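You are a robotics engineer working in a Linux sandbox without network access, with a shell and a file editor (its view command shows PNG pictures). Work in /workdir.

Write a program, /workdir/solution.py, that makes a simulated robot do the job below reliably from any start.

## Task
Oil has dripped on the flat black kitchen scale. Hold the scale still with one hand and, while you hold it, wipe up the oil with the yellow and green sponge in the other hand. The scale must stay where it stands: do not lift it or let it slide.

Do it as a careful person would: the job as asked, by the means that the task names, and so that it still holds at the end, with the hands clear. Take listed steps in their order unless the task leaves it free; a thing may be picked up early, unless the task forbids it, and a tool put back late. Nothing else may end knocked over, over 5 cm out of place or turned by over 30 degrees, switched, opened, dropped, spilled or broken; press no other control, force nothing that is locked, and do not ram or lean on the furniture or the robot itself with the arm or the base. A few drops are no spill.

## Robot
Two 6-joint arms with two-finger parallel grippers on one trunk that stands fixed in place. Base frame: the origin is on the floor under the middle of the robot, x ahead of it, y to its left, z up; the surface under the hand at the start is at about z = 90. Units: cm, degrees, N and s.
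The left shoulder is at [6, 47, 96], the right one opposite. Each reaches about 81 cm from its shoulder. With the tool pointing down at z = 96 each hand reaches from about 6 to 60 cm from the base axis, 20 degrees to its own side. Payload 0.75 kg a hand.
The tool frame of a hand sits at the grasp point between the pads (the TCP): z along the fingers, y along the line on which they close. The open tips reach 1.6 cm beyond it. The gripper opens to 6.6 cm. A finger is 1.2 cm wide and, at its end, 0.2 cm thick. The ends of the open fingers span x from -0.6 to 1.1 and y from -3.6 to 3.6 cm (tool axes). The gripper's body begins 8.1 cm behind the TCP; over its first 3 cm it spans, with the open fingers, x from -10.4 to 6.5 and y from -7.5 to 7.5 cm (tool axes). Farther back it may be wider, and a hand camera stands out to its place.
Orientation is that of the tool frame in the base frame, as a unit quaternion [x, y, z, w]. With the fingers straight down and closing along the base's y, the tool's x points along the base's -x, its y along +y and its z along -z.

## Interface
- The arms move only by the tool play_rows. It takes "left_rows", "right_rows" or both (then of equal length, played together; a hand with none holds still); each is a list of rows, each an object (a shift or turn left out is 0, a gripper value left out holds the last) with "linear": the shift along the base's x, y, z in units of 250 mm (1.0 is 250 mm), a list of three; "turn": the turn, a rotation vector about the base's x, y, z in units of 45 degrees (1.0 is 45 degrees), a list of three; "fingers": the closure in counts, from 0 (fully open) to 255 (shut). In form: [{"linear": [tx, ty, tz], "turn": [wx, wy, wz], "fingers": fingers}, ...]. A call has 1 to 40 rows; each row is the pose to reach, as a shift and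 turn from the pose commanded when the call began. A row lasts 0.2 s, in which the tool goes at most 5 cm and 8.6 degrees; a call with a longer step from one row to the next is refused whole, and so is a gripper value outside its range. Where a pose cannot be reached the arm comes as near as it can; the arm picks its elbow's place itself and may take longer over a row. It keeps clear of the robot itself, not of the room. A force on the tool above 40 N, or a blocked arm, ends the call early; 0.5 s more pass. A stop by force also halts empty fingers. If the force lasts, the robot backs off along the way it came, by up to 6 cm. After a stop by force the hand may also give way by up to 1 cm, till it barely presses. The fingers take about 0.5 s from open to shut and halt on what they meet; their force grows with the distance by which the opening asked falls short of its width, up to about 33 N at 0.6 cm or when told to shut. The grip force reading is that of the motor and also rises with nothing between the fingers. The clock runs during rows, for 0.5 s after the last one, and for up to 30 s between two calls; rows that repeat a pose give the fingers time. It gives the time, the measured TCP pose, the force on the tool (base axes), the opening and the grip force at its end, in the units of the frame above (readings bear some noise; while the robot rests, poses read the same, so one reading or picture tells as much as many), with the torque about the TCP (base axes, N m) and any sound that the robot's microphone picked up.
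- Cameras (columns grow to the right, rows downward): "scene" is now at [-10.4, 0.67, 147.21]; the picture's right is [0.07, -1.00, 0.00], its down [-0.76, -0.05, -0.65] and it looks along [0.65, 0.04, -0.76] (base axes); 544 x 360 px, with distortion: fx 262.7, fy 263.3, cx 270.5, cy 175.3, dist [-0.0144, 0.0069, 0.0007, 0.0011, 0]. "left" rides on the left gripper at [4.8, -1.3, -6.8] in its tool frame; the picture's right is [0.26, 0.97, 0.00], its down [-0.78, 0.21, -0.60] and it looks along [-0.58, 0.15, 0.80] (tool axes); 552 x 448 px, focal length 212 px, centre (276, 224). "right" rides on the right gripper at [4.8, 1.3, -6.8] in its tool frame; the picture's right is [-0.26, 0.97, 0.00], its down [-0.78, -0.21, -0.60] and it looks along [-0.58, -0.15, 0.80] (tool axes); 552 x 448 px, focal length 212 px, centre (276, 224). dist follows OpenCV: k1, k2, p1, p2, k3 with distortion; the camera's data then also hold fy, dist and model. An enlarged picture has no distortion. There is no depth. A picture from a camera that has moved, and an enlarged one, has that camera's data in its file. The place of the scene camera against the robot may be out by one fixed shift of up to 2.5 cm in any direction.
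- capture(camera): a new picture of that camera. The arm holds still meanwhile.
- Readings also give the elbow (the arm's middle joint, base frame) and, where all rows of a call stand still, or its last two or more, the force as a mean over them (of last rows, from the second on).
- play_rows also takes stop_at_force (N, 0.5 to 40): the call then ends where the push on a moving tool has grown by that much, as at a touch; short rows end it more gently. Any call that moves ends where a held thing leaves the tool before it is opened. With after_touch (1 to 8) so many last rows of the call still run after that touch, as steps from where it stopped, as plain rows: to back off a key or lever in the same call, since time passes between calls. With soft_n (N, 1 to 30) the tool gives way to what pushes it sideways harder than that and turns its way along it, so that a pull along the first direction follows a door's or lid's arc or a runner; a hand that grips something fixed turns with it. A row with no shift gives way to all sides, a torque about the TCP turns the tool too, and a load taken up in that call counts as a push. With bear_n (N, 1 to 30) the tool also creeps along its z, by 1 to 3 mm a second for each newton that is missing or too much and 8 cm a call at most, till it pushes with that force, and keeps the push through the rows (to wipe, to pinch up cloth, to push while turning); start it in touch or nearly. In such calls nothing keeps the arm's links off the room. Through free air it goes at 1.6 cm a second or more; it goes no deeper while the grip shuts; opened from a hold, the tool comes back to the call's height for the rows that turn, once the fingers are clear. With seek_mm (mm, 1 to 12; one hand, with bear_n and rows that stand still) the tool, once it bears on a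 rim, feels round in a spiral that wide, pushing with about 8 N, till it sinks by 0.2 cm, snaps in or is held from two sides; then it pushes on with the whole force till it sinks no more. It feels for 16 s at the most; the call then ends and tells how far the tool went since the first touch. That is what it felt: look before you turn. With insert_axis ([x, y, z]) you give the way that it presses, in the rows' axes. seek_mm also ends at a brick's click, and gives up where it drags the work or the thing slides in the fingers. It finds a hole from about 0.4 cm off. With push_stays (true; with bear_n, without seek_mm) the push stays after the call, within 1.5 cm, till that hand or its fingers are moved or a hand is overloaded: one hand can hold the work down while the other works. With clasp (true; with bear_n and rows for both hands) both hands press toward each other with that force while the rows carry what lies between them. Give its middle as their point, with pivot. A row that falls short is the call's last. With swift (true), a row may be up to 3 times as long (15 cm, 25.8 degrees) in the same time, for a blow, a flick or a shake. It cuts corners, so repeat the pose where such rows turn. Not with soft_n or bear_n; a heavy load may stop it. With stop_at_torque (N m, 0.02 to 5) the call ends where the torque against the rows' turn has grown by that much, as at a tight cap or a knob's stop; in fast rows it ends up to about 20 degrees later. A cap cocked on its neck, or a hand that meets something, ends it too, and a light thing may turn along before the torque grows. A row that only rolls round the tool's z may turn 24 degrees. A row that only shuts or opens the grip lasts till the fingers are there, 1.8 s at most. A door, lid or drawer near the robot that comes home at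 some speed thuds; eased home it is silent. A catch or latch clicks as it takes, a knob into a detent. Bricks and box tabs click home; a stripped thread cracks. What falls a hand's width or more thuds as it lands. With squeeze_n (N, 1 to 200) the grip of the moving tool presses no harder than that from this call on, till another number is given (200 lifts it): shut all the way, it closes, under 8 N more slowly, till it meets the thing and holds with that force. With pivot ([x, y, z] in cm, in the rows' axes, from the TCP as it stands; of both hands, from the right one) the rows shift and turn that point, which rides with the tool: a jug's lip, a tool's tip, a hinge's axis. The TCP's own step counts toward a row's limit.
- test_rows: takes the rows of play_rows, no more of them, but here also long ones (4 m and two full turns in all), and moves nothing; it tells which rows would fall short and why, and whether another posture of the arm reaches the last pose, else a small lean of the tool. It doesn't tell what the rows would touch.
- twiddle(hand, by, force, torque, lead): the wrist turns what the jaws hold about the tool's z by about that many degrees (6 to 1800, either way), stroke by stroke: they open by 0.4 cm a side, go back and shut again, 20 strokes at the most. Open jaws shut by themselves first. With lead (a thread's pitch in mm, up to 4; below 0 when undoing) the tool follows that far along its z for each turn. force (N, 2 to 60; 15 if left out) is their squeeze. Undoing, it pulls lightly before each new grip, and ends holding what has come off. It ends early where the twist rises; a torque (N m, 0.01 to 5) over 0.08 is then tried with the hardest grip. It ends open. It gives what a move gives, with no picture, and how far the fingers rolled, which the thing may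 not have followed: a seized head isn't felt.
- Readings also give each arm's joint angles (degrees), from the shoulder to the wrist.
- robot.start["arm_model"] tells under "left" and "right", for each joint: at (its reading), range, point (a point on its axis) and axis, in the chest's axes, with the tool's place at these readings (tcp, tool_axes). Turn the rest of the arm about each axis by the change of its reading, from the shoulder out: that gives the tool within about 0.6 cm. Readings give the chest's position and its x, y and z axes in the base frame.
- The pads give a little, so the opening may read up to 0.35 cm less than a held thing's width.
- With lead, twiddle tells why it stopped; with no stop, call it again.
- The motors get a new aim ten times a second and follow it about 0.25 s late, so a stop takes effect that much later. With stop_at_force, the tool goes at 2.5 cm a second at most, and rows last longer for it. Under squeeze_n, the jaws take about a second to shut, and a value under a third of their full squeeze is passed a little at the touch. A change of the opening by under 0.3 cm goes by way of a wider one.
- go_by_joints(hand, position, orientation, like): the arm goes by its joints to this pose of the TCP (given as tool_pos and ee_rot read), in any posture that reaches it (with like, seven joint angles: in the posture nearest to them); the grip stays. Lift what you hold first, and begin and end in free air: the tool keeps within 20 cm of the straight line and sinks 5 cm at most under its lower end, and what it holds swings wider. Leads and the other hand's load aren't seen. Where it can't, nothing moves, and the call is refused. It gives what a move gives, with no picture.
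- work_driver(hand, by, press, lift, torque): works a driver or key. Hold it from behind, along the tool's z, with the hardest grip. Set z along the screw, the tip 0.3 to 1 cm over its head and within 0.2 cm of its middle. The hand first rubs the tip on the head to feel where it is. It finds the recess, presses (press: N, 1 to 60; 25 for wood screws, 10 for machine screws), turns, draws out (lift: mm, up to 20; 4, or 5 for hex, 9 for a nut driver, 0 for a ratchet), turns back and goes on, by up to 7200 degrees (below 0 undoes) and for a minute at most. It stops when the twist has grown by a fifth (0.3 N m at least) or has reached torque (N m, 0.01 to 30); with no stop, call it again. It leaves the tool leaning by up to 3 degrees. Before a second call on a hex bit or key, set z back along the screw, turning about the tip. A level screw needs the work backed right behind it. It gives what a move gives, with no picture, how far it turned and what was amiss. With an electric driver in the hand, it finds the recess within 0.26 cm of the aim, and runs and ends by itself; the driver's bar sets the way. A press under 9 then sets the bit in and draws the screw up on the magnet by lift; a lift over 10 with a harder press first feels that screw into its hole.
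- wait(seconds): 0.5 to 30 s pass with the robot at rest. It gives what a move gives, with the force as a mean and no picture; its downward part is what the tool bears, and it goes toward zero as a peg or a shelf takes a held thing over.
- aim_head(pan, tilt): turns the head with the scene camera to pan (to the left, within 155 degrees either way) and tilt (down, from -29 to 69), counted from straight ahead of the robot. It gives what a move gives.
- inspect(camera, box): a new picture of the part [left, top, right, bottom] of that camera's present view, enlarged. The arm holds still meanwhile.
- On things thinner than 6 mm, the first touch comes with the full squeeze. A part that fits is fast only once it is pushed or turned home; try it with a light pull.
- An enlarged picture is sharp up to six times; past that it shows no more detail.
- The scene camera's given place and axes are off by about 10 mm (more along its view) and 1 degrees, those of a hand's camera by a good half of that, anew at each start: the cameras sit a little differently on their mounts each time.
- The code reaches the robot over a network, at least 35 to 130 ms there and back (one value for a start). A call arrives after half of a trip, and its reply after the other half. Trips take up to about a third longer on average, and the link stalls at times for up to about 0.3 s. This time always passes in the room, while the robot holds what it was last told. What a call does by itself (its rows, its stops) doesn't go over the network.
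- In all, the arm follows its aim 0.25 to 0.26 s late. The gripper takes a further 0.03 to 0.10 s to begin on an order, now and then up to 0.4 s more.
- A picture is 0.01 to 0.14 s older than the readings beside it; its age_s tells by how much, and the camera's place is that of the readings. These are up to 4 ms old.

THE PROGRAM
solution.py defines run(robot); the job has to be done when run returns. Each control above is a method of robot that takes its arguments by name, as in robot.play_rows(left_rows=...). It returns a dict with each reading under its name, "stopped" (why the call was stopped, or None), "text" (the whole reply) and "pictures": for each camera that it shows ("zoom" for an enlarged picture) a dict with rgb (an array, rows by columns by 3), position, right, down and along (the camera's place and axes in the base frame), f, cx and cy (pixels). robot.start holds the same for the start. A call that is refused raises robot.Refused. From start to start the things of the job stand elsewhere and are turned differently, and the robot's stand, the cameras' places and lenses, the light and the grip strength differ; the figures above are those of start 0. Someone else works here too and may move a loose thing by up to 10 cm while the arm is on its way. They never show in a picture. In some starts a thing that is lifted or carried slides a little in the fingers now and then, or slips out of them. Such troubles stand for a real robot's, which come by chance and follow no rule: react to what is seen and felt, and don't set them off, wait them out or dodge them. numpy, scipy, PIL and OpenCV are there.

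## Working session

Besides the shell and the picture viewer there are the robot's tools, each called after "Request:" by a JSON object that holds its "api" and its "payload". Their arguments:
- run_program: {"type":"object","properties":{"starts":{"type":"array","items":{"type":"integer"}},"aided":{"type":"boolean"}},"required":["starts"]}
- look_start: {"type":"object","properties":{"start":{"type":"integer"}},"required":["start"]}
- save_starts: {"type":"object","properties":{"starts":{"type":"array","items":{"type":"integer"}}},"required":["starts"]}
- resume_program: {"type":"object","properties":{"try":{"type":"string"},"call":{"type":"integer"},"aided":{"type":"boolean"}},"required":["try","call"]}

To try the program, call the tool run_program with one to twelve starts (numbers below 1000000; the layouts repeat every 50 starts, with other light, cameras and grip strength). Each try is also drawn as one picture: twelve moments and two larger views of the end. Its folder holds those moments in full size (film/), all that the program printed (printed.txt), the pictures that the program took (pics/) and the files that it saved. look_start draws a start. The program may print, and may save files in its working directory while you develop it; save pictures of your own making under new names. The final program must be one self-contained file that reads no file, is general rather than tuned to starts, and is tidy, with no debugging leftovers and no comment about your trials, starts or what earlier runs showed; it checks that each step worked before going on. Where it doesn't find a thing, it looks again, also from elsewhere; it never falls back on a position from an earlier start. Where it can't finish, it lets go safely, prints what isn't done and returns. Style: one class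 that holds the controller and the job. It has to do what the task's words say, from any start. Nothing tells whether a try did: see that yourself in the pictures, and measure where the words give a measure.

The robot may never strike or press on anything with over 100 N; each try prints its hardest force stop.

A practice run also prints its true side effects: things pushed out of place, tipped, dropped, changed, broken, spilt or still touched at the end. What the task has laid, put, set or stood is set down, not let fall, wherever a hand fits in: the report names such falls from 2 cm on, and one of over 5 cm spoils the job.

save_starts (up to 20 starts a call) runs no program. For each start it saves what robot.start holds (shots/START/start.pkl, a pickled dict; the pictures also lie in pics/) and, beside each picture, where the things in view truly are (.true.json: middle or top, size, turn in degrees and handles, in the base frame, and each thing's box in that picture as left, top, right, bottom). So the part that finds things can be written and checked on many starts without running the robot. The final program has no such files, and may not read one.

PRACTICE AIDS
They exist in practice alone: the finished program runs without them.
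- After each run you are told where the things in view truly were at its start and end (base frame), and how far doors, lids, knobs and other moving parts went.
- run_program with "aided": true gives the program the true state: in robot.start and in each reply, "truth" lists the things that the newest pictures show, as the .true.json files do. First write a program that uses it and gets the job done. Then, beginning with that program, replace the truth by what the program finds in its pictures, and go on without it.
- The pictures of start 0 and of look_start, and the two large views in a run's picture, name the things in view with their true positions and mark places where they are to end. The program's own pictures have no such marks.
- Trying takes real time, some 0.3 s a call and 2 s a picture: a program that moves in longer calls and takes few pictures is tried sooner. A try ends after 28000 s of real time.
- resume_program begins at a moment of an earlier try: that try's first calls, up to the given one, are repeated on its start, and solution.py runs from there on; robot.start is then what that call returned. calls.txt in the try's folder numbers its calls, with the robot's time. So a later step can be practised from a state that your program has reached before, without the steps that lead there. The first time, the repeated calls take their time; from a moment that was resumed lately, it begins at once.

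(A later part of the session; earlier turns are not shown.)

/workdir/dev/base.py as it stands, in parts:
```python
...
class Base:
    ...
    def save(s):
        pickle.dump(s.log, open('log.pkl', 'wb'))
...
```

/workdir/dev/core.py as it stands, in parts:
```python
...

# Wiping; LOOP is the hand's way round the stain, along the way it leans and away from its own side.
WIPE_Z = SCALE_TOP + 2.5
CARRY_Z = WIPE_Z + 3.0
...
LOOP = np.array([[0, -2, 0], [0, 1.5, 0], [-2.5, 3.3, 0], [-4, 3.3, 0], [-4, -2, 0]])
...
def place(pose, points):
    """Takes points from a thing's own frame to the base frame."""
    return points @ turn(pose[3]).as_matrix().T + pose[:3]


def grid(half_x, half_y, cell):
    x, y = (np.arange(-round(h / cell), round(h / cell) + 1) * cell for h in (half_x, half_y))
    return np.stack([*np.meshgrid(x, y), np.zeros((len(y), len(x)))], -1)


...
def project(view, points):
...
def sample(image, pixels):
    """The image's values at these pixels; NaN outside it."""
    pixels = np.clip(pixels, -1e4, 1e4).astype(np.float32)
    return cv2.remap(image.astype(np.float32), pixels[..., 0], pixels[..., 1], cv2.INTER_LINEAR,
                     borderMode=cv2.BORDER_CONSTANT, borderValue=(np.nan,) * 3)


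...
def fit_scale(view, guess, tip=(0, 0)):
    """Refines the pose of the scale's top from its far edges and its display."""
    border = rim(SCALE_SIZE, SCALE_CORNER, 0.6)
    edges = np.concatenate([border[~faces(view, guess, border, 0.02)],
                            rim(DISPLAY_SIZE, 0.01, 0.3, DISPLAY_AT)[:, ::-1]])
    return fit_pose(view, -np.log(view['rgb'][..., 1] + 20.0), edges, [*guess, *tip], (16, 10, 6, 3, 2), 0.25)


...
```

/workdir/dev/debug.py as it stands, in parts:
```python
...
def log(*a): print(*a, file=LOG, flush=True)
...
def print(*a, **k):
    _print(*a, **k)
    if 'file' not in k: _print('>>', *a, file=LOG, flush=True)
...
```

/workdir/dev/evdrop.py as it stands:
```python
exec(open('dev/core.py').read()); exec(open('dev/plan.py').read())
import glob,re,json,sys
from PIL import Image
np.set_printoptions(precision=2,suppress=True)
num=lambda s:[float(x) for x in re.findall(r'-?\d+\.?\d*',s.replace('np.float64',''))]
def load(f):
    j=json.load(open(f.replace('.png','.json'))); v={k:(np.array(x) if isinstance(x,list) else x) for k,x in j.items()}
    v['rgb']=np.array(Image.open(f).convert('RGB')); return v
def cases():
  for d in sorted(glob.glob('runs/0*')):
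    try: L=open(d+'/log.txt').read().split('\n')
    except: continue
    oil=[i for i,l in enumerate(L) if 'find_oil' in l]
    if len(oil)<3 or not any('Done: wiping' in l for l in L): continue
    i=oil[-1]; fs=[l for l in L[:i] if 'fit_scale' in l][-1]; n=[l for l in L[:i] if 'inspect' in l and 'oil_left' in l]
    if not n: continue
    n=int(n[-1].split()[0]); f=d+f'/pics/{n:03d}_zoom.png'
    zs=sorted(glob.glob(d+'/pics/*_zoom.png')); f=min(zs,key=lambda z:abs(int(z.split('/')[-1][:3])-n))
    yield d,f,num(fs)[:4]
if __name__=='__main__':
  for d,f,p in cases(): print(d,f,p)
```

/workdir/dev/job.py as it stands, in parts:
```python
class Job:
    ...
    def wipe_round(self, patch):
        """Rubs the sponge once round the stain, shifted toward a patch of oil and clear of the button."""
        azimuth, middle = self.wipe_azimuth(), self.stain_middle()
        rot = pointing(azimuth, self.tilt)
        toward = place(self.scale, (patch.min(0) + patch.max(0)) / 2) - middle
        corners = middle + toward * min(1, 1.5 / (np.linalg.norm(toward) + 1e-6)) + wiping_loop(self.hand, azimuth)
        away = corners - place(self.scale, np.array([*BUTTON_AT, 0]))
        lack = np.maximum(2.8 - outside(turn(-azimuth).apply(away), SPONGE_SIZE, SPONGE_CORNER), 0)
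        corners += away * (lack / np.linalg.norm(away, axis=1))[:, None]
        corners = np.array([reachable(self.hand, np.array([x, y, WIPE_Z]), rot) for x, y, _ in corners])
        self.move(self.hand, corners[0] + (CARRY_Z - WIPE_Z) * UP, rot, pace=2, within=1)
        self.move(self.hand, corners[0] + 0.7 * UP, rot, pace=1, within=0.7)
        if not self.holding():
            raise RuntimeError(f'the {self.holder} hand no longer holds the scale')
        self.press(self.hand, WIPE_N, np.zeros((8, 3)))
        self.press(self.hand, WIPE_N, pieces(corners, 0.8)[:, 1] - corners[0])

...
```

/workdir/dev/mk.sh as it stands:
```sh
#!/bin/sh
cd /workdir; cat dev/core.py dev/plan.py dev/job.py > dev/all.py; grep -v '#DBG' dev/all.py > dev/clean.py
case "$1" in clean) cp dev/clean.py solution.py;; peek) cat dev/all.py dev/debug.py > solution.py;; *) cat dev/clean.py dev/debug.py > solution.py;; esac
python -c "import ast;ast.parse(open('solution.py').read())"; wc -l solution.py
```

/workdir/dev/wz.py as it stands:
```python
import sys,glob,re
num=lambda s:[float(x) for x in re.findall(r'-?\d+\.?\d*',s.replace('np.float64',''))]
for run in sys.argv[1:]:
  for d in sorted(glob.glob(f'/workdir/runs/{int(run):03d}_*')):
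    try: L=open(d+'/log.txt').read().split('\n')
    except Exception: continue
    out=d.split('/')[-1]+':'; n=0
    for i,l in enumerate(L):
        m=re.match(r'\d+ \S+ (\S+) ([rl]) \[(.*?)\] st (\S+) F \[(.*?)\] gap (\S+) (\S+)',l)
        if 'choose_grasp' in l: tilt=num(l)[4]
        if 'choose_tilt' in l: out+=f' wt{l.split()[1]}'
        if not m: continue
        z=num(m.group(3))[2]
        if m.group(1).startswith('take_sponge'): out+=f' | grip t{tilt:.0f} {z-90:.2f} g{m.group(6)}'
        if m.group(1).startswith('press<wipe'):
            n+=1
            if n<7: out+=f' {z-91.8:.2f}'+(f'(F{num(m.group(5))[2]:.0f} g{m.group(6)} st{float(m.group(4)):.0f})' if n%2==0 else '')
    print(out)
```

Request:
{"api": "run_program", "payload": {"starts": [90,140,13,47,32,44], "aided": true}}

```text
start 90: the program ran to its end; ended at 222 s after 156 calls; force stops 0; side effects: none; picture: runs/046_start90/film.png
truly, at the start (base frame, cm): sponge middle [44.6, -8.1, 91.6]; kitchen scale middle [44.4, 25.0, 90.9], turned 54.0 degrees; kitchen scale tare button middle [54.6, 24.4, 91.9], slid to -0.0 (shut 0.0, open 0.2); cordless stick blender middle [67.5, -18.5, 108.5], turned -90.0 degrees; jug of lye solution middle [64.0, 50.0, 97.2], turned 110.0 degrees; saucepan of soap batter middle [68.5, -11.5, 96.3], turned -90.0 degrees
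truly, at the end (base frame, cm): sponge middle [44.5, -8.3, 91.6]; kitchen scale middle [44.4, 25.0, 90.9], turned 54.0 degrees; kitchen scale tare button middle [54.6, 24.4, 91.9], slid to -0.0 (shut 0.0, open 0.2); jug of lye solution middle [64.0, 50.0, 97.2], turned 110.0 degrees; cordless stick blender middle [67.5, -18.5, 108.5], turned -90.0 degrees
truly, parts that move: kitchen scale tare button slides from 0 (shut) to 2 (open) mm: -0 at the start, -0 to -0 on the way, -0 at the end; induction plate heat dial turns from 210 (shut) to 0 (open) degrees: 210 at the start, 210 to 210 on the way, 210 at the end
Done: wiping up the oil.
Done: putting the sponge back.
Done: taking the hands away.

start 140: the program ran to its end; ended at 226 s after 154 calls; force stops 0; side effects: none; picture: runs/046_start140/film.png
truly, at the start (base frame, cm): sponge middle [44.6, -8.1, 91.6]; kitchen scale middle [44.4, 25.0, 90.9], turned 54.0 degrees; kitchen scale tare button middle [54.6, 24.4, 91.9], slid to -0.0 (shut 0.0, open 0.2); jug of lye solution middle [64.0, 50.0, 97.2], turned 110.0 degrees
truly, at the end (base frame, cm): sponge middle [44.1, -8.2, 91.6]; kitchen scale middle [44.4, 25.0, 90.9], turned 54.0 degrees; kitchen scale tare button middle [54.6, 24.4, 91.9], slid to -0.0 (shut 0.0, open 0.2); jug of lye solution middle [64.0, 50.0, 97.2], turned 110.0 degrees; cordless stick blender middle [67.5, -18.5, 108.5], turned -90.0 degrees
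truly, parts that move: kitchen scale tare button slides from 0 (shut) to 2 (open) mm: -0 at the start, -0 to -0 on the way, -0 at the end; induction plate heat dial turns from 210 (shut) to 0 (open) degrees: 210 at the start, 210 to 210 on the way, 210 at the end
Done: wiping up the oil.
Done: putting the sponge back.
Done: taking the hands away.

start 13: the program ran to its end; ended at 111 s after 77 calls; force stops 0; side effects: none; picture: runs/046_start13/film.png
truly, at the start (base frame, cm): sponge middle [46.7, -8.6, 91.6]; kitchen scale middle [43.9, 10.1, 90.9], turned 2.0 degrees; probe thermometer middle [58.0, -87.1, 90.9], turned -90.0 degrees; jug of lye solution middle [64.0, 35.0, 97.2], turned 110.0 degrees; spatula with a wooden handle middle [73.5, -68.5, 90.6], turned -178.0 degrees
truly, at the end (base frame, cm): sponge middle [45.8, -9.2, 91.6]; kitchen scale middle [44.0, 10.0, 90.9], turned 2.0 degrees; splash goggles middle [56.6, 54.1, 91.9], turned -87.0 degrees; jug of lye solution middle [64.0, 35.0, 97.2], turned 110.0 degrees; cordless stick blender middle [67.5, -33.5, 108.5], turned -90.0 degrees; kitchen scale tare button middle [49.8, 1.6, 91.9], slid to -0.0 (shut 0.0, open 0.2); saucepan of soap batter middle [68.5, -26.5, 96.3], turned -90.0 degrees
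truly, parts that move: kitchen scale tare button slides from 0 (shut) to 2 (open) mm: -0 at the start, -0 to -0 on the way, -0 at the end
Done: wiping up the oil.
Done: putting the sponge back.
Done: taking the hands away.

start 47: the program ran to its end; ended at 109 s after 80 calls; force stops 0; side effects: none; picture: runs/046_start47/film.png
truly, at the start (base frame, cm): sponge middle [47.8, -27.7, 91.6]; kitchen scale middle [42.3, 3.6, 90.9], turned -180.0 degrees; kitchen scale tare button middle [36.8, 12.2, 91.9], slid to -0.0 (shut 0.0, open 0.2); cordless stick blender middle [67.5, -38.5, 108.5], turned -90.0 degrees; saucepan of soap batter middle [68.5, -31.4, 96.3], turned -90.0 degrees; jug of lye solution middle [64.0, 30.0, 97.2], turned 110.0 degrees
truly, at the end (base frame, cm): sponge middle [45.1, -27.4, 91.6]; kitchen scale middle [42.3, 3.6, 90.9], turned 180.0 degrees; kitchen scale tare button middle [36.9, 12.2, 91.9], slid to -0.0 (shut 0.0, open 0.2); splash goggles middle [56.6, 49.1, 91.9], turned -87.0 degrees; jug of lye solution middle [64.0, 30.0, 97.2], turned 110.0 degrees; cordless stick blender middle [67.5, -38.5, 108.5], turned -90.0 degrees
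truly, parts that move: kitchen scale tare button slides from 0 (shut) to 2 (open) mm: -0 at the start, -0 to -0 on the way, -0 at the end; induction plate heat dial turns from 210 (shut) to 0 (open) degrees: 210 at the start, 210 to 210 on the way, 210 at the end
Done: wiping up the oil.
Done: putting the sponge back.
Done: taking the hands away.

start 32: the program ran to its end; ended at 113 s after 81 calls; force stops 0; side effects: none; picture: runs/046_start32/film.png
truly, at the start (base frame, cm): sponge middle [45.0, -22.0, 91.6]; kitchen scale middle [48.5, 10.0, 90.9], turned 99.0 degrees; kitchen scale tare button middle [56.2, 16.7, 91.9], slid to -0.0 (shut 0.0, open 0.2); probe thermometer middle [63.0, -87.1, 90.9], turned -90.0 degrees
truly, at the end (base frame, cm): sponge middle [44.1, -22.1, 91.6]; kitchen scale middle [48.6, 9.9, 90.9], turned 99.0 degrees; kitchen scale tare button middle [56.2, 16.7, 91.9], slid to -0.0 (shut 0.0, open 0.2); splash goggles middle [61.6, 54.1, 91.9], turned -87.0 degrees; jug of lye solution middle [69.0, 35.0, 97.2], turned 110.0 degrees; cordless stick blender middle [72.5, -33.5, 108.5], turned -90.0 degrees
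truly, parts that move: kitchen scale tare button slides from 0 (shut) to 2 (open) mm: -0 at the start, -0 to -0 on the way, -0 at the end
Done: wiping up the oil.
Done: putting the sponge back.
Done: taking the hands away.

start 44: the program ran to its end; ended at 112 s after 81 calls; force stops 0; side effects: none; picture: runs/046_start44/film.png
truly, at the start (base frame, cm): sponge middle [42.5, -22.6, 91.6]; kitchen scale middle [46.8, 10.4, 90.9], turned -117.0 degrees; kitchen scale tare button middle [36.6, 9.4, 91.9], slid to -0.0 (shut 0.0, open 0.2); probe thermometer middle [63.0, -87.1, 90.9], turned -90.0 degrees
truly, at the end (base frame, cm): sponge middle [42.0, -22.6, 91.6]; kitchen scale middle [46.8, 10.4, 90.9], turned -117.0 degrees; kitchen scale tare button middle [36.7, 9.4, 91.9], slid to -0.0 (shut 0.0, open 0.2); splash goggles middle [61.6, 54.1, 91.9], turned -87.0 degrees; jug of lye solution middle [69.0, 35.0, 97.2], turned 110.0 degrees; cordless stick blender middle [72.5, -33.5, 108.5], turned -90.0 degrees
truly, parts that move: kitchen scale tare button slides from 0 (shut) to 2 (open) mm: -0 at the start, -0 to -0 on the way, -0 at the end
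Done: wiping up the oil.
Done: putting the sponge back.
Done: taking the hands away.
```

```bash
cd /workdir; python dev/wz.py 46; python dev/sm.py 46
```

```text
046_start13: wt37 wt40 | grip t40 3.47 g4.62 3.40 3.18(F7 g3.63 st55) 3.44 3.13(F6 g3.63 st55)
046_start140: | grip t40 2.73 g4.52 | grip t40 2.56 g4.48 3.15 2.37(F6 g3.9 st29) 3.19 2.40(F6 g3.9 st29) | grip t40 3.05 g4.48
046_start32: wt44 wt43 | grip t43 2.93 g4.64 2.28 1.64(F7 g3.83 st54) 2.34 1.63(F8 g3.62 st54)
046_start44: wt45 wt40 | grip t40 2.51 g4.29 2.69 2.25(F6 g3.59 st55) 2.88 2.29(F5 g3.59 st55)
046_start47: wt32 wt32 | grip t32 3.03 g4.49 2.98 2.23(F8 g4.07 st49) 3.10 2.18(F9 g4.07 st49)
046_start90: | grip t40 2.67 g4.87 | grip t40 2.73 g4.73 3.32 2.41(F6 g4.37 st30) 3.19 2.40(F5 g4.37 st29) | grip t40 2.91 g4.7
13: oil[20.73] oil[20.8]
   G t40 tw10 y52 nudged sc0.96 dz0.1 dyaw3 roll 2.63 gap 3.56 c95.1 y54 oil[19.92] oil[] g3.53 oil[] g3.53 | rel c94.3 t98.0 ->91.6,93.2 y58 sc0.98 dz0.0 sc0.97 dz0.1 sc0.97 dz0.3
140: oil[20.86]
   G t40 tw-6 y38 nudged sc0.97 dz-0.2 dyaw-4 roll 4.63 gap 3.66 c95.9 y35 | rel c94.4 t98.0 ->91.6,93.2 y-87 sc0.92 dz0.1 sc0.96 dz0.1 sc1.00 dz0.4
   G t40 tw-146 y-87 nudged sc0.72 dz-0.2 dyaw0 roll 3.73 gap 6.56 c96.0 y-86 oil[20.21] oil[19.57] oil[] oil[] sc1.00 dz0.0 sc1.00 dz0.1 sc1.00 dz0.3
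   G t40 tw30 y-90
   G t40 tw30 y-90 nudged sc0.99 dz0.1 dyaw2 roll 2.01 gap 4.1 c95.3 y-87 | rel c94.1 t97.8 ->91.6,93.2 y41 sc1.00 dz0.0 sc0.99 dz0.1 sc1.00 dz0.3
32: oil[18.47] oil[18.52]
   G t43 tw-88 y-54 nudged sc0.94 dz-0.1 dyaw-5 roll 8.28 gap 3.82 c95.4 y-61 oil[18.61, 0.18] oil[0.12] g3.8 oil[0.12] g3.62 | rel c94.5 t98.2 ->91.6,93.2 y-55 sc1.00 dz-0.4 sc1.00 dz-0.3 sc1.00 dz-0.2
44: oil[19.44] oil[19.58]
   G t40 tw18 y54 nudged sc0.99 dz-0.2 dyaw-1 roll 0.93 gap 3.51 c95.6 y52 oil[19.33] oil[] g3.51 oil[] g3.51 | rel c94.0 t97.7 ->91.6,93.2 y53 sc0.97 dz0.1 sc0.97 dz0.1 sc1.00 dz0.3
47: oil[18.91] oil[19.02]
   G t32 tw-45 y-19 nudged sc0.98 dz-0.1 dyaw-2 roll 2.84 gap 4.11 c95.5 y-22 oil[19.12] oil[] g4.0 oil[] g4.0 | rel c94.3 t98.0 ->91.6,93.2 y-27 sc0.99 dz0.1 sc1.00 dz0.1 sc1.00 dz0.3
90: oil[19.25, 0.12]
   G t40 tw-7 y38 nudged sc0.96 dz-0.3 dyaw-4 roll 3.31 gap 4.54 c95.7 y35 | rel c94.5 t98.2 ->91.6,93.2 y-90 sc1.00 dz0.2 sc1.00 dz0.2 sc1.00 dz0.4
   G t40 tw-150 y-90 nudged sc0.71 dz-0.1 dyaw-2 roll 1.18 gap 6.6 c95.7 y88 oil[18.13, 0.51, 0.09] oil[18.2] oil[] oil[] sc0.93 dz0.1 sc1.00 dz0.2 sc1.00 dz0.4
   G t40 tw25 y85
   G t40 tw25 y85 nudged sc0.92 dz0.0 dyaw2 roll 2.58 gap 4.44 c95.7 y86 | rel c94.3 t98.1 ->91.6,93.2 y42 sc1.00 dz0.1 sc1.00 dz0.1 sc1.00 dz0.4
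```

```bash
cd /workdir && cat dev/show.py; cat dev/evfilm.py; python dev/show.py 3 46_90:zoom:-3 46_90:zoom:-2 46_90:zoom:-1 46_32:zoom:-3 46_32:zoom:-2 46_32:zoom:-1 46_13:zoom:-3 46_13:zoom:-2 46_13:zoom:-1
```

```text
# usage: show.py ncols run:cam:i,j,k ...   (i-th picture of that camera, 0 = first taken by anyone)
import sys, glob
from PIL import Image, ImageDraw
n=int(sys.argv[1]); ims=[]
for a in sys.argv[2:]:
    run,cam,idx=a.split(':'); r,s=run.split('_'); fs=sorted(glob.glob(f'runs/{int(r):03d}_start{s}/pics/*_{cam}.png'))
    for f in (fs if idx=='*' else [fs[int(i)] for i in idx.split(',')]):
        im=Image.open(f).convert('RGB'); ImageDraw.Draw(im).text((4,4),run+' '+f.split('/')[-1],fill=(255,0,255)); ims.append(im)
w=max(i.width for i in ims); h=max(i.height for i in ims)
M=Image.new('RGB',(w*n,h*((len(ims)+n-1)//n)))
for k,i in enumerate(ims): M.paste(i,(w*(k%n),h*(k//n)))
if M.width>1700: M=M.resize((1700,M.height*1700//M.width),Image.LANCZOS)
M.save('dev/t.png')
exec(open('dev/evdrop.py').read().split("def cases")[0])
acc=[[],[],[],[]]
for d in sorted(glob.glob('runs/033_*')):
    L=open(d+'/log.txt').read().split('\n'); p=num([l for l in L if 'fit_scale' in l][-1])[:4]
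    zs=sorted(glob.glob(d+'/pics/*_zoom.png'))[-4:]
    for k,f in enumerate(zs):
        v=load(f); fit=fit_scale(v,p); local=grid(8.5,11,.1)
        rgb=cv2.GaussianBlur(np.nan_to_num(sample(v['rgb'],project(fit['view'],place(fit['pose'],local)))),(0,0),1.5)
        t=(rgb[...,1]-rgb[...,2])/(rgb.mean(2)+10); acc[k].append(t-np.median(t))
M=np.hstack([np.median(a,0)[::-1] for a in acc]); Image.fromarray(np.uint8(np.clip(128+M*2500,0,255))).resize((M.shape[1]*2,M.shape[0]*2)).save('dev/t.png')
near=np.linalg.norm(local[...,:2]-[0,2.3],axis=-1)<2.3
for k in range(4): print(k,np.round([a[near].mean() for a in acc[k]],4).tolist())
```

View /workdir/dev/t.png

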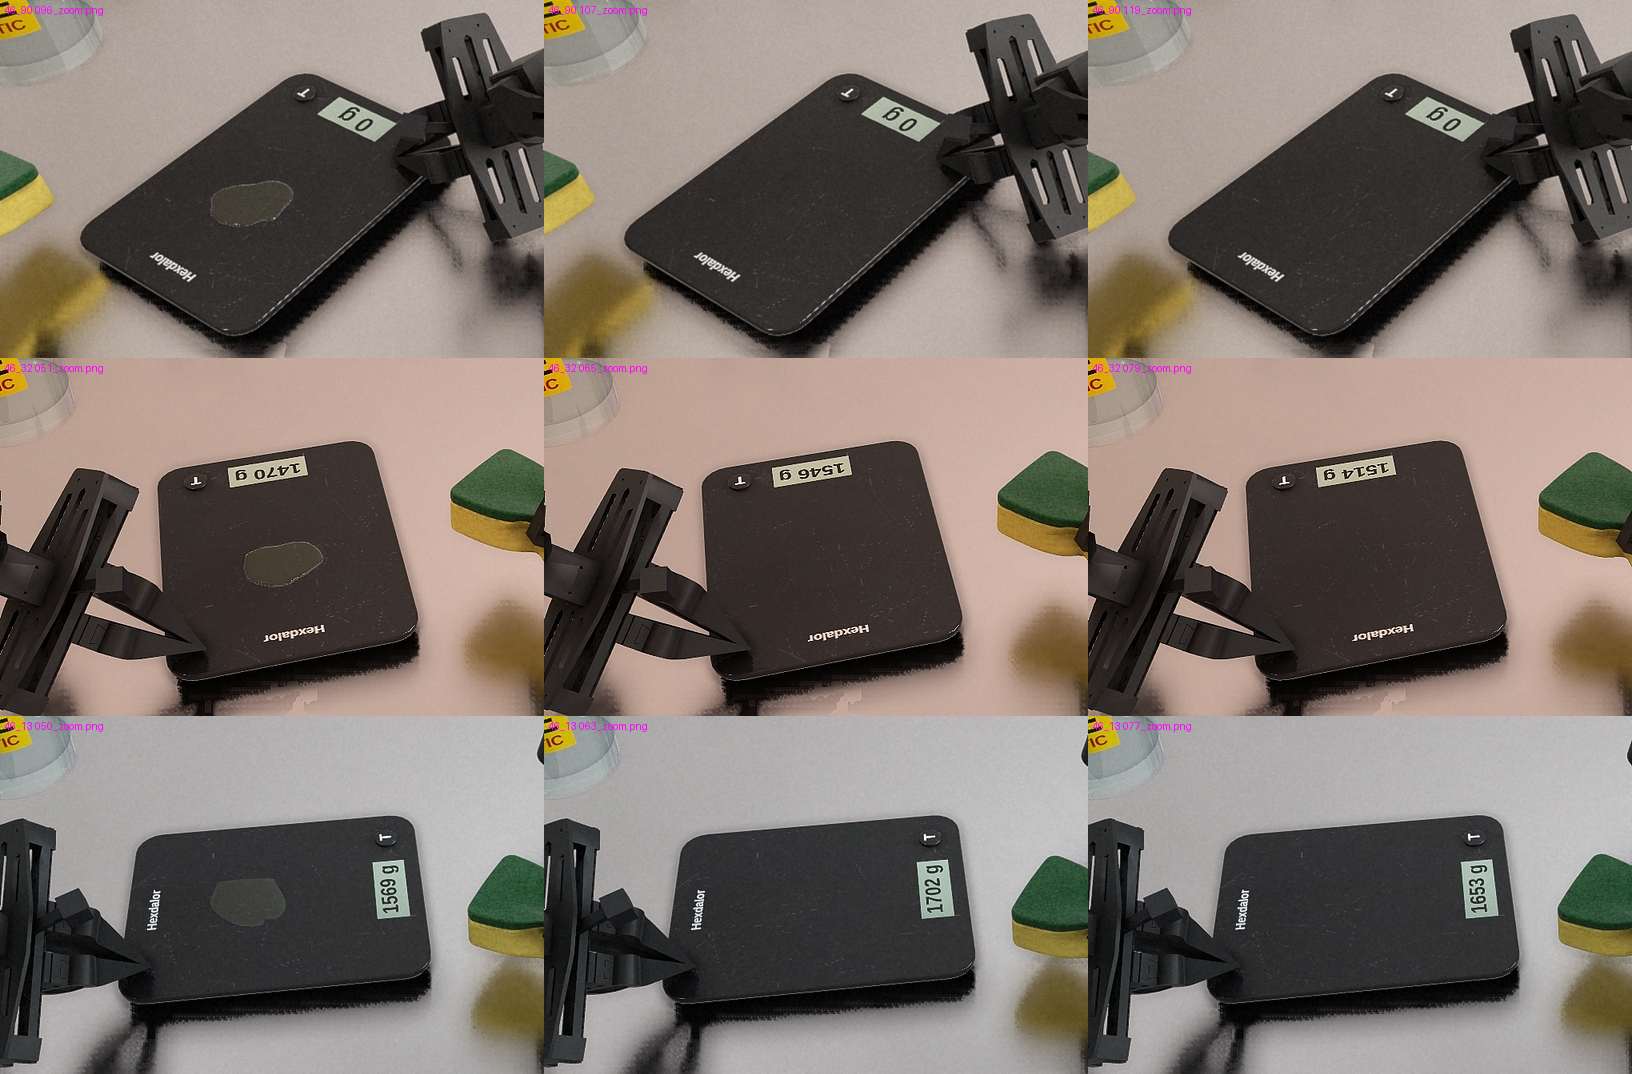

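```bash
cd /workdir && cat > dev/evfilm2.py <<'E'
import sys
exec(open('dev/evdrop.py').read().split("def cases")[0])
rows=[]
for run in sys.argv[1:]:
  acc=[[],[],[]]
  for d in sorted(glob.glob(f'runs/{int(run):03d}_*')):
    L=open(d+'/log.txt').read()
    if 'Setback' in L: continue
    p=num([l for l in L.split('\n') if 'fit_scale' in l][-1])[:4]
    zs=sorted(glob.glob(d+'/pics/*_zoom.png'))[-3:]
    for k,f in enumerate(zs):
        v=load(f); fit=fit_scale(v,p); local=grid(8.5,11,.1)
        rgb=cv2.GaussianBlur(np.nan_to_num(sample(v['rgb'],project(fit['view'],place(fit['pose'],local)))),(0,0),1.5)
        t=(rgb[...,1]-rgb[...,2])/(rgb.mean(2)+10); acc[k].append(t-np.median(t))
  rows.append(np.hstack([np.median(a,0)[::-1] for a in acc]))
  near=np.linalg.norm(local[...,:2]-[0,2.3],axis=-1)<2.0
  print('run',run)
  for k in range(3): print(k,np.round([a[near].mean() for a in acc[k]],4).tolist())
M=np.vstack(rows); Image.fromarray(np.uint8(np.clip(128+M*2500,0,255))).resize((M.shape[1]*2,M.shape[0]*2)).save('dev/t.png')
E
python dev/evfilm2.py 45 46
```

```text
run 45
0 [0.1128000020980835, 0.09669999778270721, 0.012500000186264515, 0.10779999941587448, 0.09880000352859497, 0.10920000076293945, 0.10610000044107437, 0.10080000013113022]
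1 [0.016499999910593033, 0.011099999770522118, 0.008299999870359898, 0.012199999764561653, 0.017899999395012856, 0.01600000075995922, 0.014800000004470348, 0.016200000420212746]
2 [0.011699999682605267, 0.00839999970048666, 0.009700000286102295, 0.007400000002235174, 0.012900000438094139, 0.012900000438094139, 0.010099999606609344, 0.012199999764561653]
run 46
0 [0.09629999846220016, 0.09600000083446503, 0.0989999994635582, 0.10909999907016754, 0.1054999977350235, 0.09929999709129333]
1 [0.012799999676644802, 0.01679999940097332, 0.01850000023841858, 0.01679999940097332, 0.014700000174343586, 0.015799999237060547]
2 [0.00800000037997961, 0.012500000186264515, 0.012900000438094139, 0.013100000098347664, 0.010900000110268593, 0.011800000444054604]
```

View /workdir/dev/t.png

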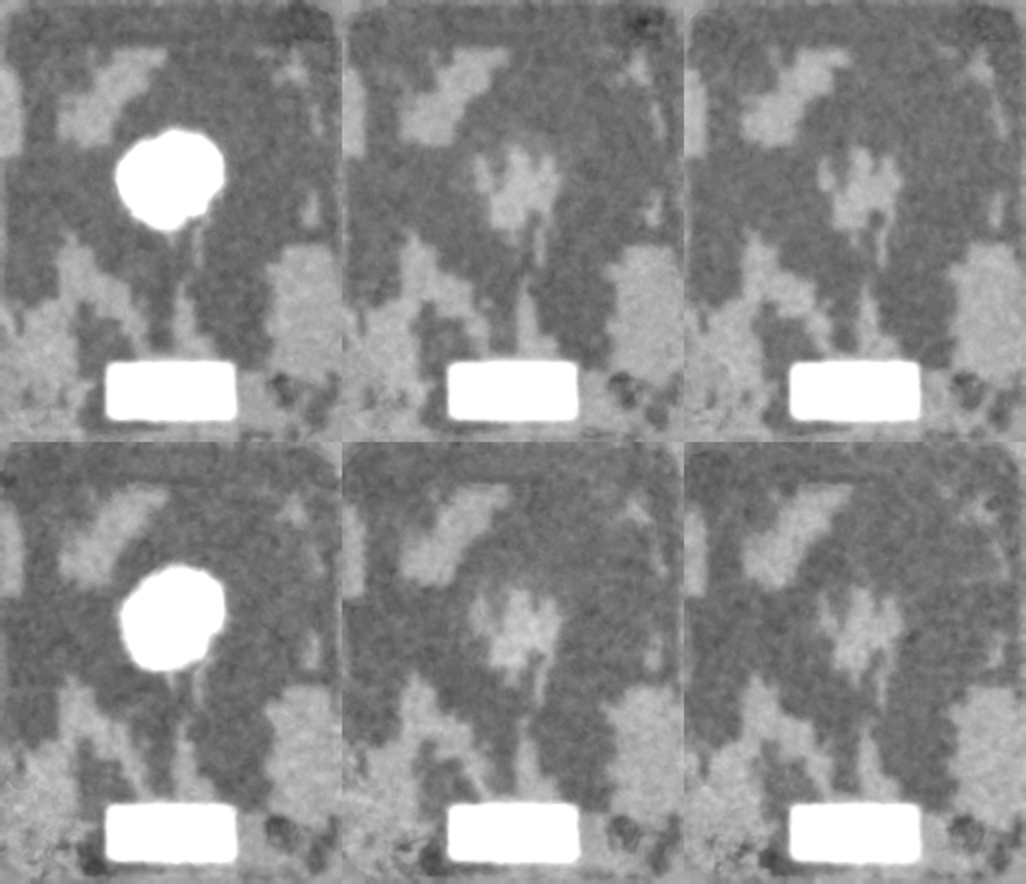

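```bash
cd /workdir && python dev/evfilm.py | sed 's/\([0-9]\.[0-9]\{4\}\)[0-9]*/\1/g'
```

```text
0 [0.0961, 0.0993, 0.0996, 0.1014, 0.1014, 0.0153, 0.1030]
1 [0.0131, 0.0142, 0.0085, 0.0107, 0.0127, 0.0071, 0.0172]
2 [0.0081, 0.0087, 0.0087, 0.0083, 0.0089, 0.0074, 0.0129]
3 [0.0070, 0.0087, 0.0078, 0.0080, 0.0093, 0.0085, 0.0126]
```

```bash
cd /workdir && python - <<'E'
import re
p='/workdir/dev/core.py'; s=open(p).read()
s=s.replace("# Wiping; LOOP is the hand's way round the stain, along the way it leans and away from its own side.\n",
"# Wiping. SWEEP is the hand's way over the stain: along the way it leans, and away from its own side.\n# It has no forward stroke, in which the leaning fingertips would dig in.\n")
s=s.replace("LOOP = ","SWEEP = ")
open(p,'w').write(s)
for p in ('/workdir/dev/plan.py','/workdir/dev/job.py'):
    s=open(p).read()
    s=s.replace('wiping_loop','wiping_path').replace('LOOP','SWEEP').replace("Rubs the sponge once round the stain","Rubs the sponge once over the stain")
    open(p,'w').write(s)
E
grep -n "LOOP\|loop\|SWEEP\|wiping_path" dev/core.py dev/plan.py dev/job.py; dev/mk.sh
```

```text
dev/core.py:47:# Wiping. SWEEP is the hand's way over the stain: along the way it leans, and away from its own side.
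dev/core.py:52:SWEEP = np.array([[0, -2, 0], [0, 1.5, 0], [-2.5, 3.3, 0], [-4, 3.3, 0], [-4, -2, 0]])
dev/plan.py:85:def wiping_path(hand, azimuth):
dev/plan.py:86:    return turn(azimuth).apply(SWEEP * [1, -SIDE[hand], 1])
dev/plan.py:95:    obstacles = cKDTree(np.concatenate([wiper + oil + corner for corner in wiping_path(OTHER[hand], azimuth)] + sight))
dev/job.py:366:        corners = middle + toward * min(1, 1.5 / (np.linalg.norm(toward) + 1e-6)) + wiping_path(self.hand, azimuth)
998 solution.py
```

Request:
{"api": "run_program", "payload": {"starts": [101,102,103,105,106,108,109,110,111,112,114,115], "aided": true}}

```text
start 101: the program ran to its end; ended at 121 s after 80 calls; force stops 0; side effects: none; picture: runs/047_start101/film.png
truly, at the start (base frame, cm): sponge middle [42.6, -6.5, 91.6]; kitchen scale middle [43.0, 10.0, 90.9], turned -90.0 degrees; kitchen scale tare button middle [34.4, 4.5, 91.9], slid to -0.0 (shut 0.0, open 0.2); jug of lye solution middle [64.0, 35.0, 97.2], turned 110.0 degrees; splash goggles middle [56.6, 54.1, 91.9], turned -87.0 degrees
truly, at the end (base frame, cm): sponge middle [43.0, -6.9, 91.6]; kitchen scale middle [43.1, 9.9, 90.9], turned -90.0 degrees; kitchen scale tare button middle [34.5, 4.4, 91.9], slid to -0.0 (shut 0.0, open 0.2); jug of lye solution middle [64.0, 35.0, 97.2], turned 110.0 degrees; splash goggles middle [56.6, 54.1, 91.9], turned -87.0 degrees; cordless stick blender middle [67.5, -33.5, 108.5], turned -90.0 degrees
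truly, parts that move: kitchen scale tare button slides from 0 (shut) to 2 (open) mm: -0 at the start, -0 to -0 on the way, -0 at the end
Done: wiping up the oil.
Done: putting the sponge back.
Done: taking the hands away.

start 102: the program ran to its end; ended at 116 s after 80 calls; force stops 0; side effects: none; picture: runs/047_start102/film.png
truly, at the start (base frame, cm): sponge middle [46.9, -18.8, 91.6]; kitchen scale middle [42.0, 3.3, 90.9], turned -40.0 degrees; kitchen scale tare button middle [40.7, -6.8, 91.9], slid to -0.0 (shut 0.0, open 0.2); probe thermometer middle [58.0, -92.1, 90.9], turned -90.0 degrees; jug of lye solution middle [64.0, 30.0, 97.2], turned 110.0 degrees
truly, at the end (base frame, cm): sponge middle [44.1, -19.2, 91.6]; kitchen scale middle [42.0, 3.2, 90.9], turned -41.0 degrees; splash goggles middle [56.6, 49.1, 91.9], turned -87.0 degrees; jug of lye solution middle [64.0, 30.0, 97.2], turned 110.0 degrees; cordless stick blender middle [67.5, -38.5, 108.5], turned -90.0 degrees; kitchen scale tare button middle [40.6, -6.9, 91.9], slid to -0.0 (shut 0.0, open 0.2); saucepan of soap batter middle [68.5, -31.5, 96.3], turned -90.0 degrees; lid middle [68.0, 54.0, 113.3], turned -70.0 degrees
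truly, parts that move: kitchen scale tare button slides from 0 (shut) to 2 (open) mm: -0 at the start, -0 to -0 on the way, -0 at the end; induction plate heat dial turns from 210 (shut) to 0 (open) degrees: 210 at the start, 210 to 210 on the way, 210 at the end
Done: wiping up the oil.
Done: putting the sponge back.
Done: taking the hands away.

start 103: the program ran to its end; ended at 199 s after 166 calls; force stops 1, the hardest at 53 N; side effects: sponge tipped; picture: runs/047_start103/film.png
truly, at the start (base frame, cm): sponge middle [30.5, -15.8, 91.6]; kitchen scale middle [43.0, 0.0, 90.9], turned -90.0 degrees; kitchen scale tare button middle [34.4, -5.5, 91.9], slid to -0.0 (shut 0.0, open 0.2); cordless stick blender middle [67.5, -43.5, 108.5], turned -90.0 degrees; saucepan of soap batter middle [68.5, -36.4, 96.3], turned -90.0 degrees; jug of lye solution middle [64.0, 25.0, 97.2], turned 110.0 degrees
truly, at the end (base frame, cm): sponge middle [31.0, -16.7, 93.3]; kitchen scale middle [43.1, -0.1, 90.9], turned -90.0 degrees; splash goggles middle [56.6, 44.1, 91.9], turned -87.0 degrees; cordless stick blender middle [67.5, -43.5, 108.5], turned -90.0 degrees; kitchen scale tare button middle [34.5, -5.6, 91.9], slid to -0.0 (shut 0.0, open 0.2); jug of lye solution middle [64.0, 25.0, 97.2], turned 110.0 degrees; lid middle [68.0, 49.0, 113.3], turned -70.0 degrees; saucepan of soap batter middle [68.5, -36.4, 96.3], turned -90.0 degrees; bottle of olive oil middle [68.0, 49.0, 101.9], turned -70.0 degrees
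truly, parts that move: kitchen scale tare button slides from 0 (shut) to 2 (open) mm: -0 at the start, -0 to -0 on the way, -0 at the end
Setback: the right hand was stopped: stopped in row 3 (right hand): the force on the tool passed its limit at 53 N (the readings are from after the stop); the commanded pose is now the measured one.
Setback: the sponge was not found.
Setback: the sponge was not found.
Setback: the sponge was not found.
Setback: the sponge was not found.
Setback: the sponge was not found.
Setback: the sponge was not found.
Setback: the sponge was not found.
Not done: wiping up the oil.
Setback: the sponge was not found.
Setback: the sponge was not found.
Setback: the sponge was not found.
Setback: the sponge was not found.
Not done: putting the sponge back.
Done: taking the hands away.

start 105: the program ran to its end; ended at 157 s after 103 calls; force stops 0; side effects: none; picture: runs/047_start105/film.png
truly, at the start (base frame, cm): sponge middle [44.9, -11.5, 91.6]; kitchen scale middle [41.3, 9.6, 90.9], turned -107.0 degrees; kitchen scale tare button middle [31.4, 6.9, 91.9], slid to -0.0 (shut 0.0, open 0.2)
truly, at the end (base frame, cm): sponge middle [44.2, -11.7, 91.6]; kitchen scale middle [41.4, 9.4, 90.9], turned -108.0 degrees; kitchen scale tare button middle [31.5, 6.8, 91.9], slid to -0.0 (shut 0.0, open 0.2); splash goggles middle [56.6, 54.1, 91.9], turned -87.0 degrees; jug of lye solution middle [64.0, 35.0, 97.2], turned 110.0 degrees; cordless stick blender middle [67.5, -33.5, 108.5], turned -90.0 degrees
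truly, parts that move: kitchen scale tare button slides from 0 (shut) to 2 (open) mm: -0 at the start, -0 to -0 on the way, -0 at the end
Done: wiping up the oil.
Done: putting the sponge back.
Done: taking the hands away.

start 106: the program ran to its end; ended at 112 s after 78 calls; force stops 0; side effects: none; picture: runs/047_start106/film.png
truly, at the start (base frame, cm): sponge middle [33.4, -15.6, 91.6]; kitchen scale middle [41.6, 4.5, 90.9], turned -17.0 degrees; kitchen scale tare button middle [44.4, -5.3, 91.9], slid to -0.0 (shut 0.0, open 0.2); jug of lye solution middle [64.0, 30.0, 97.2], turned 110.0 degrees
truly, at the end (base frame, cm): sponge middle [33.1, -15.3, 91.6]; kitchen scale middle [41.7, 4.4, 90.9], turned -17.0 degrees; splash goggles middle [56.6, 49.1, 91.9], turned -87.0 degrees; jug of lye solution middle [64.0, 30.0, 97.2], turned 110.0 degrees; cordless stick blender middle [67.5, -38.5, 108.5], turned -90.0 degrees; kitchen scale tare button middle [44.4, -5.4, 91.9], slid to -0.0 (shut 0.0, open 0.2); saucepan of soap batter middle [68.5, -31.4, 96.3], turned -90.0 degrees
truly, parts that move: kitchen scale tare button slides from 0 (shut) to 2 (open) mm: -0 at the start, -0 to -0 on the way, -0 at the end
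Done: wiping up the oil.
Done: putting the sponge back.
Done: taking the hands away.

start 108: the program ran to its end; ended at 113 s after 80 calls; force stops 0; side effects: none; picture: runs/047_start108/film.png
truly, at the start (base frame, cm): sponge middle [37.6, -24.1, 91.6]; kitchen scale middle [44.5, 0.1, 90.9], turned -121.0 degrees; kitchen scale tare button middle [34.3, -0.2, 91.9], slid to -0.0 (shut 0.0, open 0.2); jug of lye solution middle [64.0, 25.0, 97.2], turned 110.0 degrees; cordless stick blender middle [67.5, -43.5, 108.5], turned -90.0 degrees
truly, at the end (base frame, cm): sponge middle [37.4, -23.9, 91.6]; kitchen scale middle [44.5, 0.0, 90.9], turned -121.0 degrees; splash goggles middle [56.6, 44.1, 91.9], turned -87.0 degrees; kitchen scale tare button middle [34.3, -0.2, 91.9], slid to -0.0 (shut 0.0, open 0.2); cordless stick blender middle [67.5, -43.5, 108.5], turned -90.0 degrees; jug of lye solution middle [64.0, 25.0, 97.2], turned 110.0 degrees; lid middle [68.0, 49.0, 113.3], turned -70.0 degrees; saucepan of soap batter middle [68.5, -36.4, 96.3], turned -90.0 degrees; bottle of olive oil middle [68.0, 49.0, 101.9], turned -70.0 degrees
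truly, parts that move: kitchen scale tare button slides from 0 (shut) to 2 (open) mm: -0 at the start, -0 to -0 on the way, -0 at the end
Done: wiping up the oil.
Done: putting the sponge back.
Done: taking the hands away.

start 109: the program ran to its end; ended at 162 s after 123 calls; force stops 0; side effects: none; picture: runs/047_start109/film.png
truly, at the start (base frame, cm): sponge middle [29.0, -17.4, 91.6]; kitchen scale middle [43.0, 5.0, 90.9], turned -90.0 degrees; kitchen scale tare button middle [34.4, -0.5, 91.9], slid to -0.0 (shut 0.0, open 0.2); cordless stick blender middle [67.5, -38.5, 108.5], turned -90.0 degrees; jug of lye solution middle [64.0, 30.0, 97.2], turned 110.0 degrees; saucepan of soap batter middle [68.5, -31.5, 96.3], turned -90.0 degrees
truly, at the end (base frame, cm): sponge middle [29.0, -17.1, 91.6]; kitchen scale middle [43.2, 4.9, 90.9], turned -90.0 degrees; splash goggles middle [56.6, 49.1, 91.9], turned -87.0 degrees; jug of lye solution middle [64.0, 30.0, 97.2], turned 110.0 degrees; cordless stick blender middle [67.5, -38.5, 108.5], turned -90.0 degrees; kitchen scale tare button middle [34.6, -0.7, 91.9], slid to -0.0 (shut 0.0, open 0.2); lid middle [68.0, 54.0, 113.3], turned -70.0 degrees; saucepan of soap batter middle [68.5, -31.5, 96.3], turned -90.0 degrees
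truly, parts that move: kitchen scale tare button slides from 0 (shut) to 2 (open) mm: -0 at the start, -0 to -0 on the way, -0 at the end
Done: wiping up the oil.
Setback: the sponge does not lie as it lay.
Done: putting the sponge back.
Done: taking the hands away.

start 110: the program ran to its end; ended at 117 s after 80 calls; force stops 0; side effects: none; picture: runs/047_start110/film.png
truly, at the start (base frame, cm): sponge middle [39.8, -15.8, 91.6]; kitchen scale middle [48.0, 5.0, 90.9], turned -90.0 degrees; kitchen scale tare button middle [39.4, -0.5, 91.9], slid to -0.0 (shut 0.0, open 0.2)
truly, at the end (base frame, cm): sponge middle [39.4, -15.5, 91.6]; kitchen scale middle [48.1, 4.9, 90.9], turned -90.0 degrees; kitchen scale tare button middle [39.5, -0.6, 91.9], slid to -0.0 (shut 0.0, open 0.2); splash goggles middle [61.6, 49.1, 91.9], turned -87.0 degrees; jug of lye solution middle [69.0, 30.0, 97.2], turned 110.0 degrees; cordless stick blender middle [72.5, -38.5, 108.5], turned -90.0 degrees
truly, parts that move: kitchen scale tare button slides from 0 (shut) to 2 (open) mm: -0 at the start, -0 to -0 on the way, -0 at the end
Done: wiping up the oil.
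Done: putting the sponge back.
Done: taking the hands away.

start 111: the program ran to its end; ended at 118 s after 80 calls; force stops 0; side effects: none; picture: runs/047_start111/film.png
truly, at the start (base frame, cm): sponge middle [33.8, -22.9, 91.6]; kitchen scale middle [42.0, 11.1, 90.9], turned -6.0 degrees; kitchen scale tare button middle [46.5, 1.9, 91.9], slid to -0.0 (shut 0.0, open 0.2); cordless stick blender middle [67.5, -33.5, 108.5], turned -90.0 degrees; saucepan of soap batter middle [68.5, -26.5, 96.3], turned -90.0 degrees
truly, at the end (base frame, cm): sponge middle [34.5, -23.0, 91.6]; kitchen scale middle [42.1, 11.0, 90.9], turned -6.0 degrees; splash goggles middle [56.6, 54.1, 91.9], turned -87.0 degrees; jug of lye solution middle [64.0, 35.0, 97.2], turned 110.0 degrees; cordless stick blender middle [67.5, -33.5, 108.5], turned -90.0 degrees; kitchen scale tare button middle [46.6, 1.8, 91.9], slid to -0.0 (shut 0.0, open 0.2)
truly, parts that move: kitchen scale tare button slides from 0 (shut) to 2 (open) mm: -0 at the start, -0 to -0 on the way, -0 at the end
Done: wiping up the oil.
Done: putting the sponge back.
Done: taking the hands away.

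start 112: the program ran to its end; ended at 113 s after 79 calls; force stops 0; side effects: none; picture: runs/047_start112/film.png
truly, at the start (base frame, cm): sponge middle [38.5, -13.3, 91.6]; kitchen scale middle [43.8, 5.3, 90.9], turned 86.0 degrees; kitchen scale tare button middle [52.7, 10.2, 91.9], slid to -0.0 (shut 0.0, open 0.2); jug of lye solution middle [64.0, 30.0, 97.2], turned 110.0 degrees
truly, at the end (base frame, cm): sponge middle [38.0, -13.5, 91.6]; kitchen scale middle [43.9, 5.2, 90.9], turned 86.0 degrees; splash goggles middle [56.6, 49.1, 91.9], turned -87.0 degrees; kitchen scale tare button middle [52.8, 10.1, 91.9], slid to -0.0 (shut 0.0, open 0.2); cordless stick blender middle [67.5, -38.5, 108.5], turned -90.0 degrees; jug of lye solution middle [64.0, 30.0, 97.2], turned 110.0 degrees; saucepan of soap batter middle [68.5, -31.5, 96.3], turned -90.0 degrees
truly, parts that move: kitchen scale tare button slides from 0 (shut) to 2 (open) mm: -0 at the start, -0 to -0 on the way, -0 at the end
Done: wiping up the oil.
Done: putting the sponge back.
Done: taking the hands away.

start 114: the program ran to its end; ended at 110 s after 78 calls; force stops 0; side effects: none; picture: runs/047_start114/film.png
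truly, at the start (base frame, cm): sponge middle [29.5, -15.4, 91.6]; kitchen scale middle [44.2, 8.9, 90.9], turned -72.0 degrees; kitchen scale tare button middle [37.7, 1.0, 91.9], slid to -0.0 (shut 0.0, open 0.2)
truly, at the end (base frame, cm): sponge middle [30.0, -14.8, 91.6]; kitchen scale middle [44.3, 8.9, 90.9], turned -72.0 degrees; kitchen scale tare button middle [37.8, 1.0, 91.9], slid to -0.0 (shut 0.0, open 0.2); jug of lye solution middle [64.0, 35.0, 97.2], turned 110.0 degrees; splash goggles middle [56.6, 54.1, 91.9], turned -87.0 degrees; cordless stick blender middle [67.5, -33.5, 108.5], turned -90.0 degrees
truly, parts that move: kitchen scale tare button slides from 0 (shut) to 2 (open) mm: -0 at the start, -0 to -0 on the way, -0 at the end
Done: wiping up the oil.
Done: putting the sponge back.
Done: taking the hands away.

start 115: the program ran to its end; ended at 113 s after 76 calls; force stops 0; side effects: none; picture: runs/047_start115/film.png
truly, at the start (base frame, cm): sponge middle [46.9, -13.2, 91.6]; kitchen scale middle [44.6, 4.1, 90.9], turned -85.0 degrees; kitchen scale tare button middle [36.5, -2.2, 91.9], slid to -0.0 (shut 0.0, open 0.2); probe thermometer middle [58.0, -92.1, 90.9], turned -90.0 degrees; jug of lye solution middle [64.0, 30.0, 97.2], turned 110.0 degrees
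truly, at the end (base frame, cm): sponge middle [44.4, -13.3, 91.6]; kitchen scale middle [44.7, 4.0, 90.9], turned -85.0 degrees; splash goggles middle [56.6, 49.1, 91.9], turned -87.0 degrees; jug of lye solution middle [64.0, 30.0, 97.2], turned 110.0 degrees; cordless stick blender middle [67.5, -38.5, 108.5], turned -90.0 degrees; kitchen scale tare button middle [36.6, -2.3, 91.9], slid to -0.0 (shut 0.0, open 0.2); saucepan of soap batter middle [68.5, -31.5, 96.3], turned -90.0 degrees
truly, parts that move: kitchen scale tare button slides from 0 (shut) to 2 (open) mm: -0 at the start, -0 to -0 on the way, -0 at the end
Done: wiping up the oil.
Done: putting the sponge back.
Done: taking the hands away.
```

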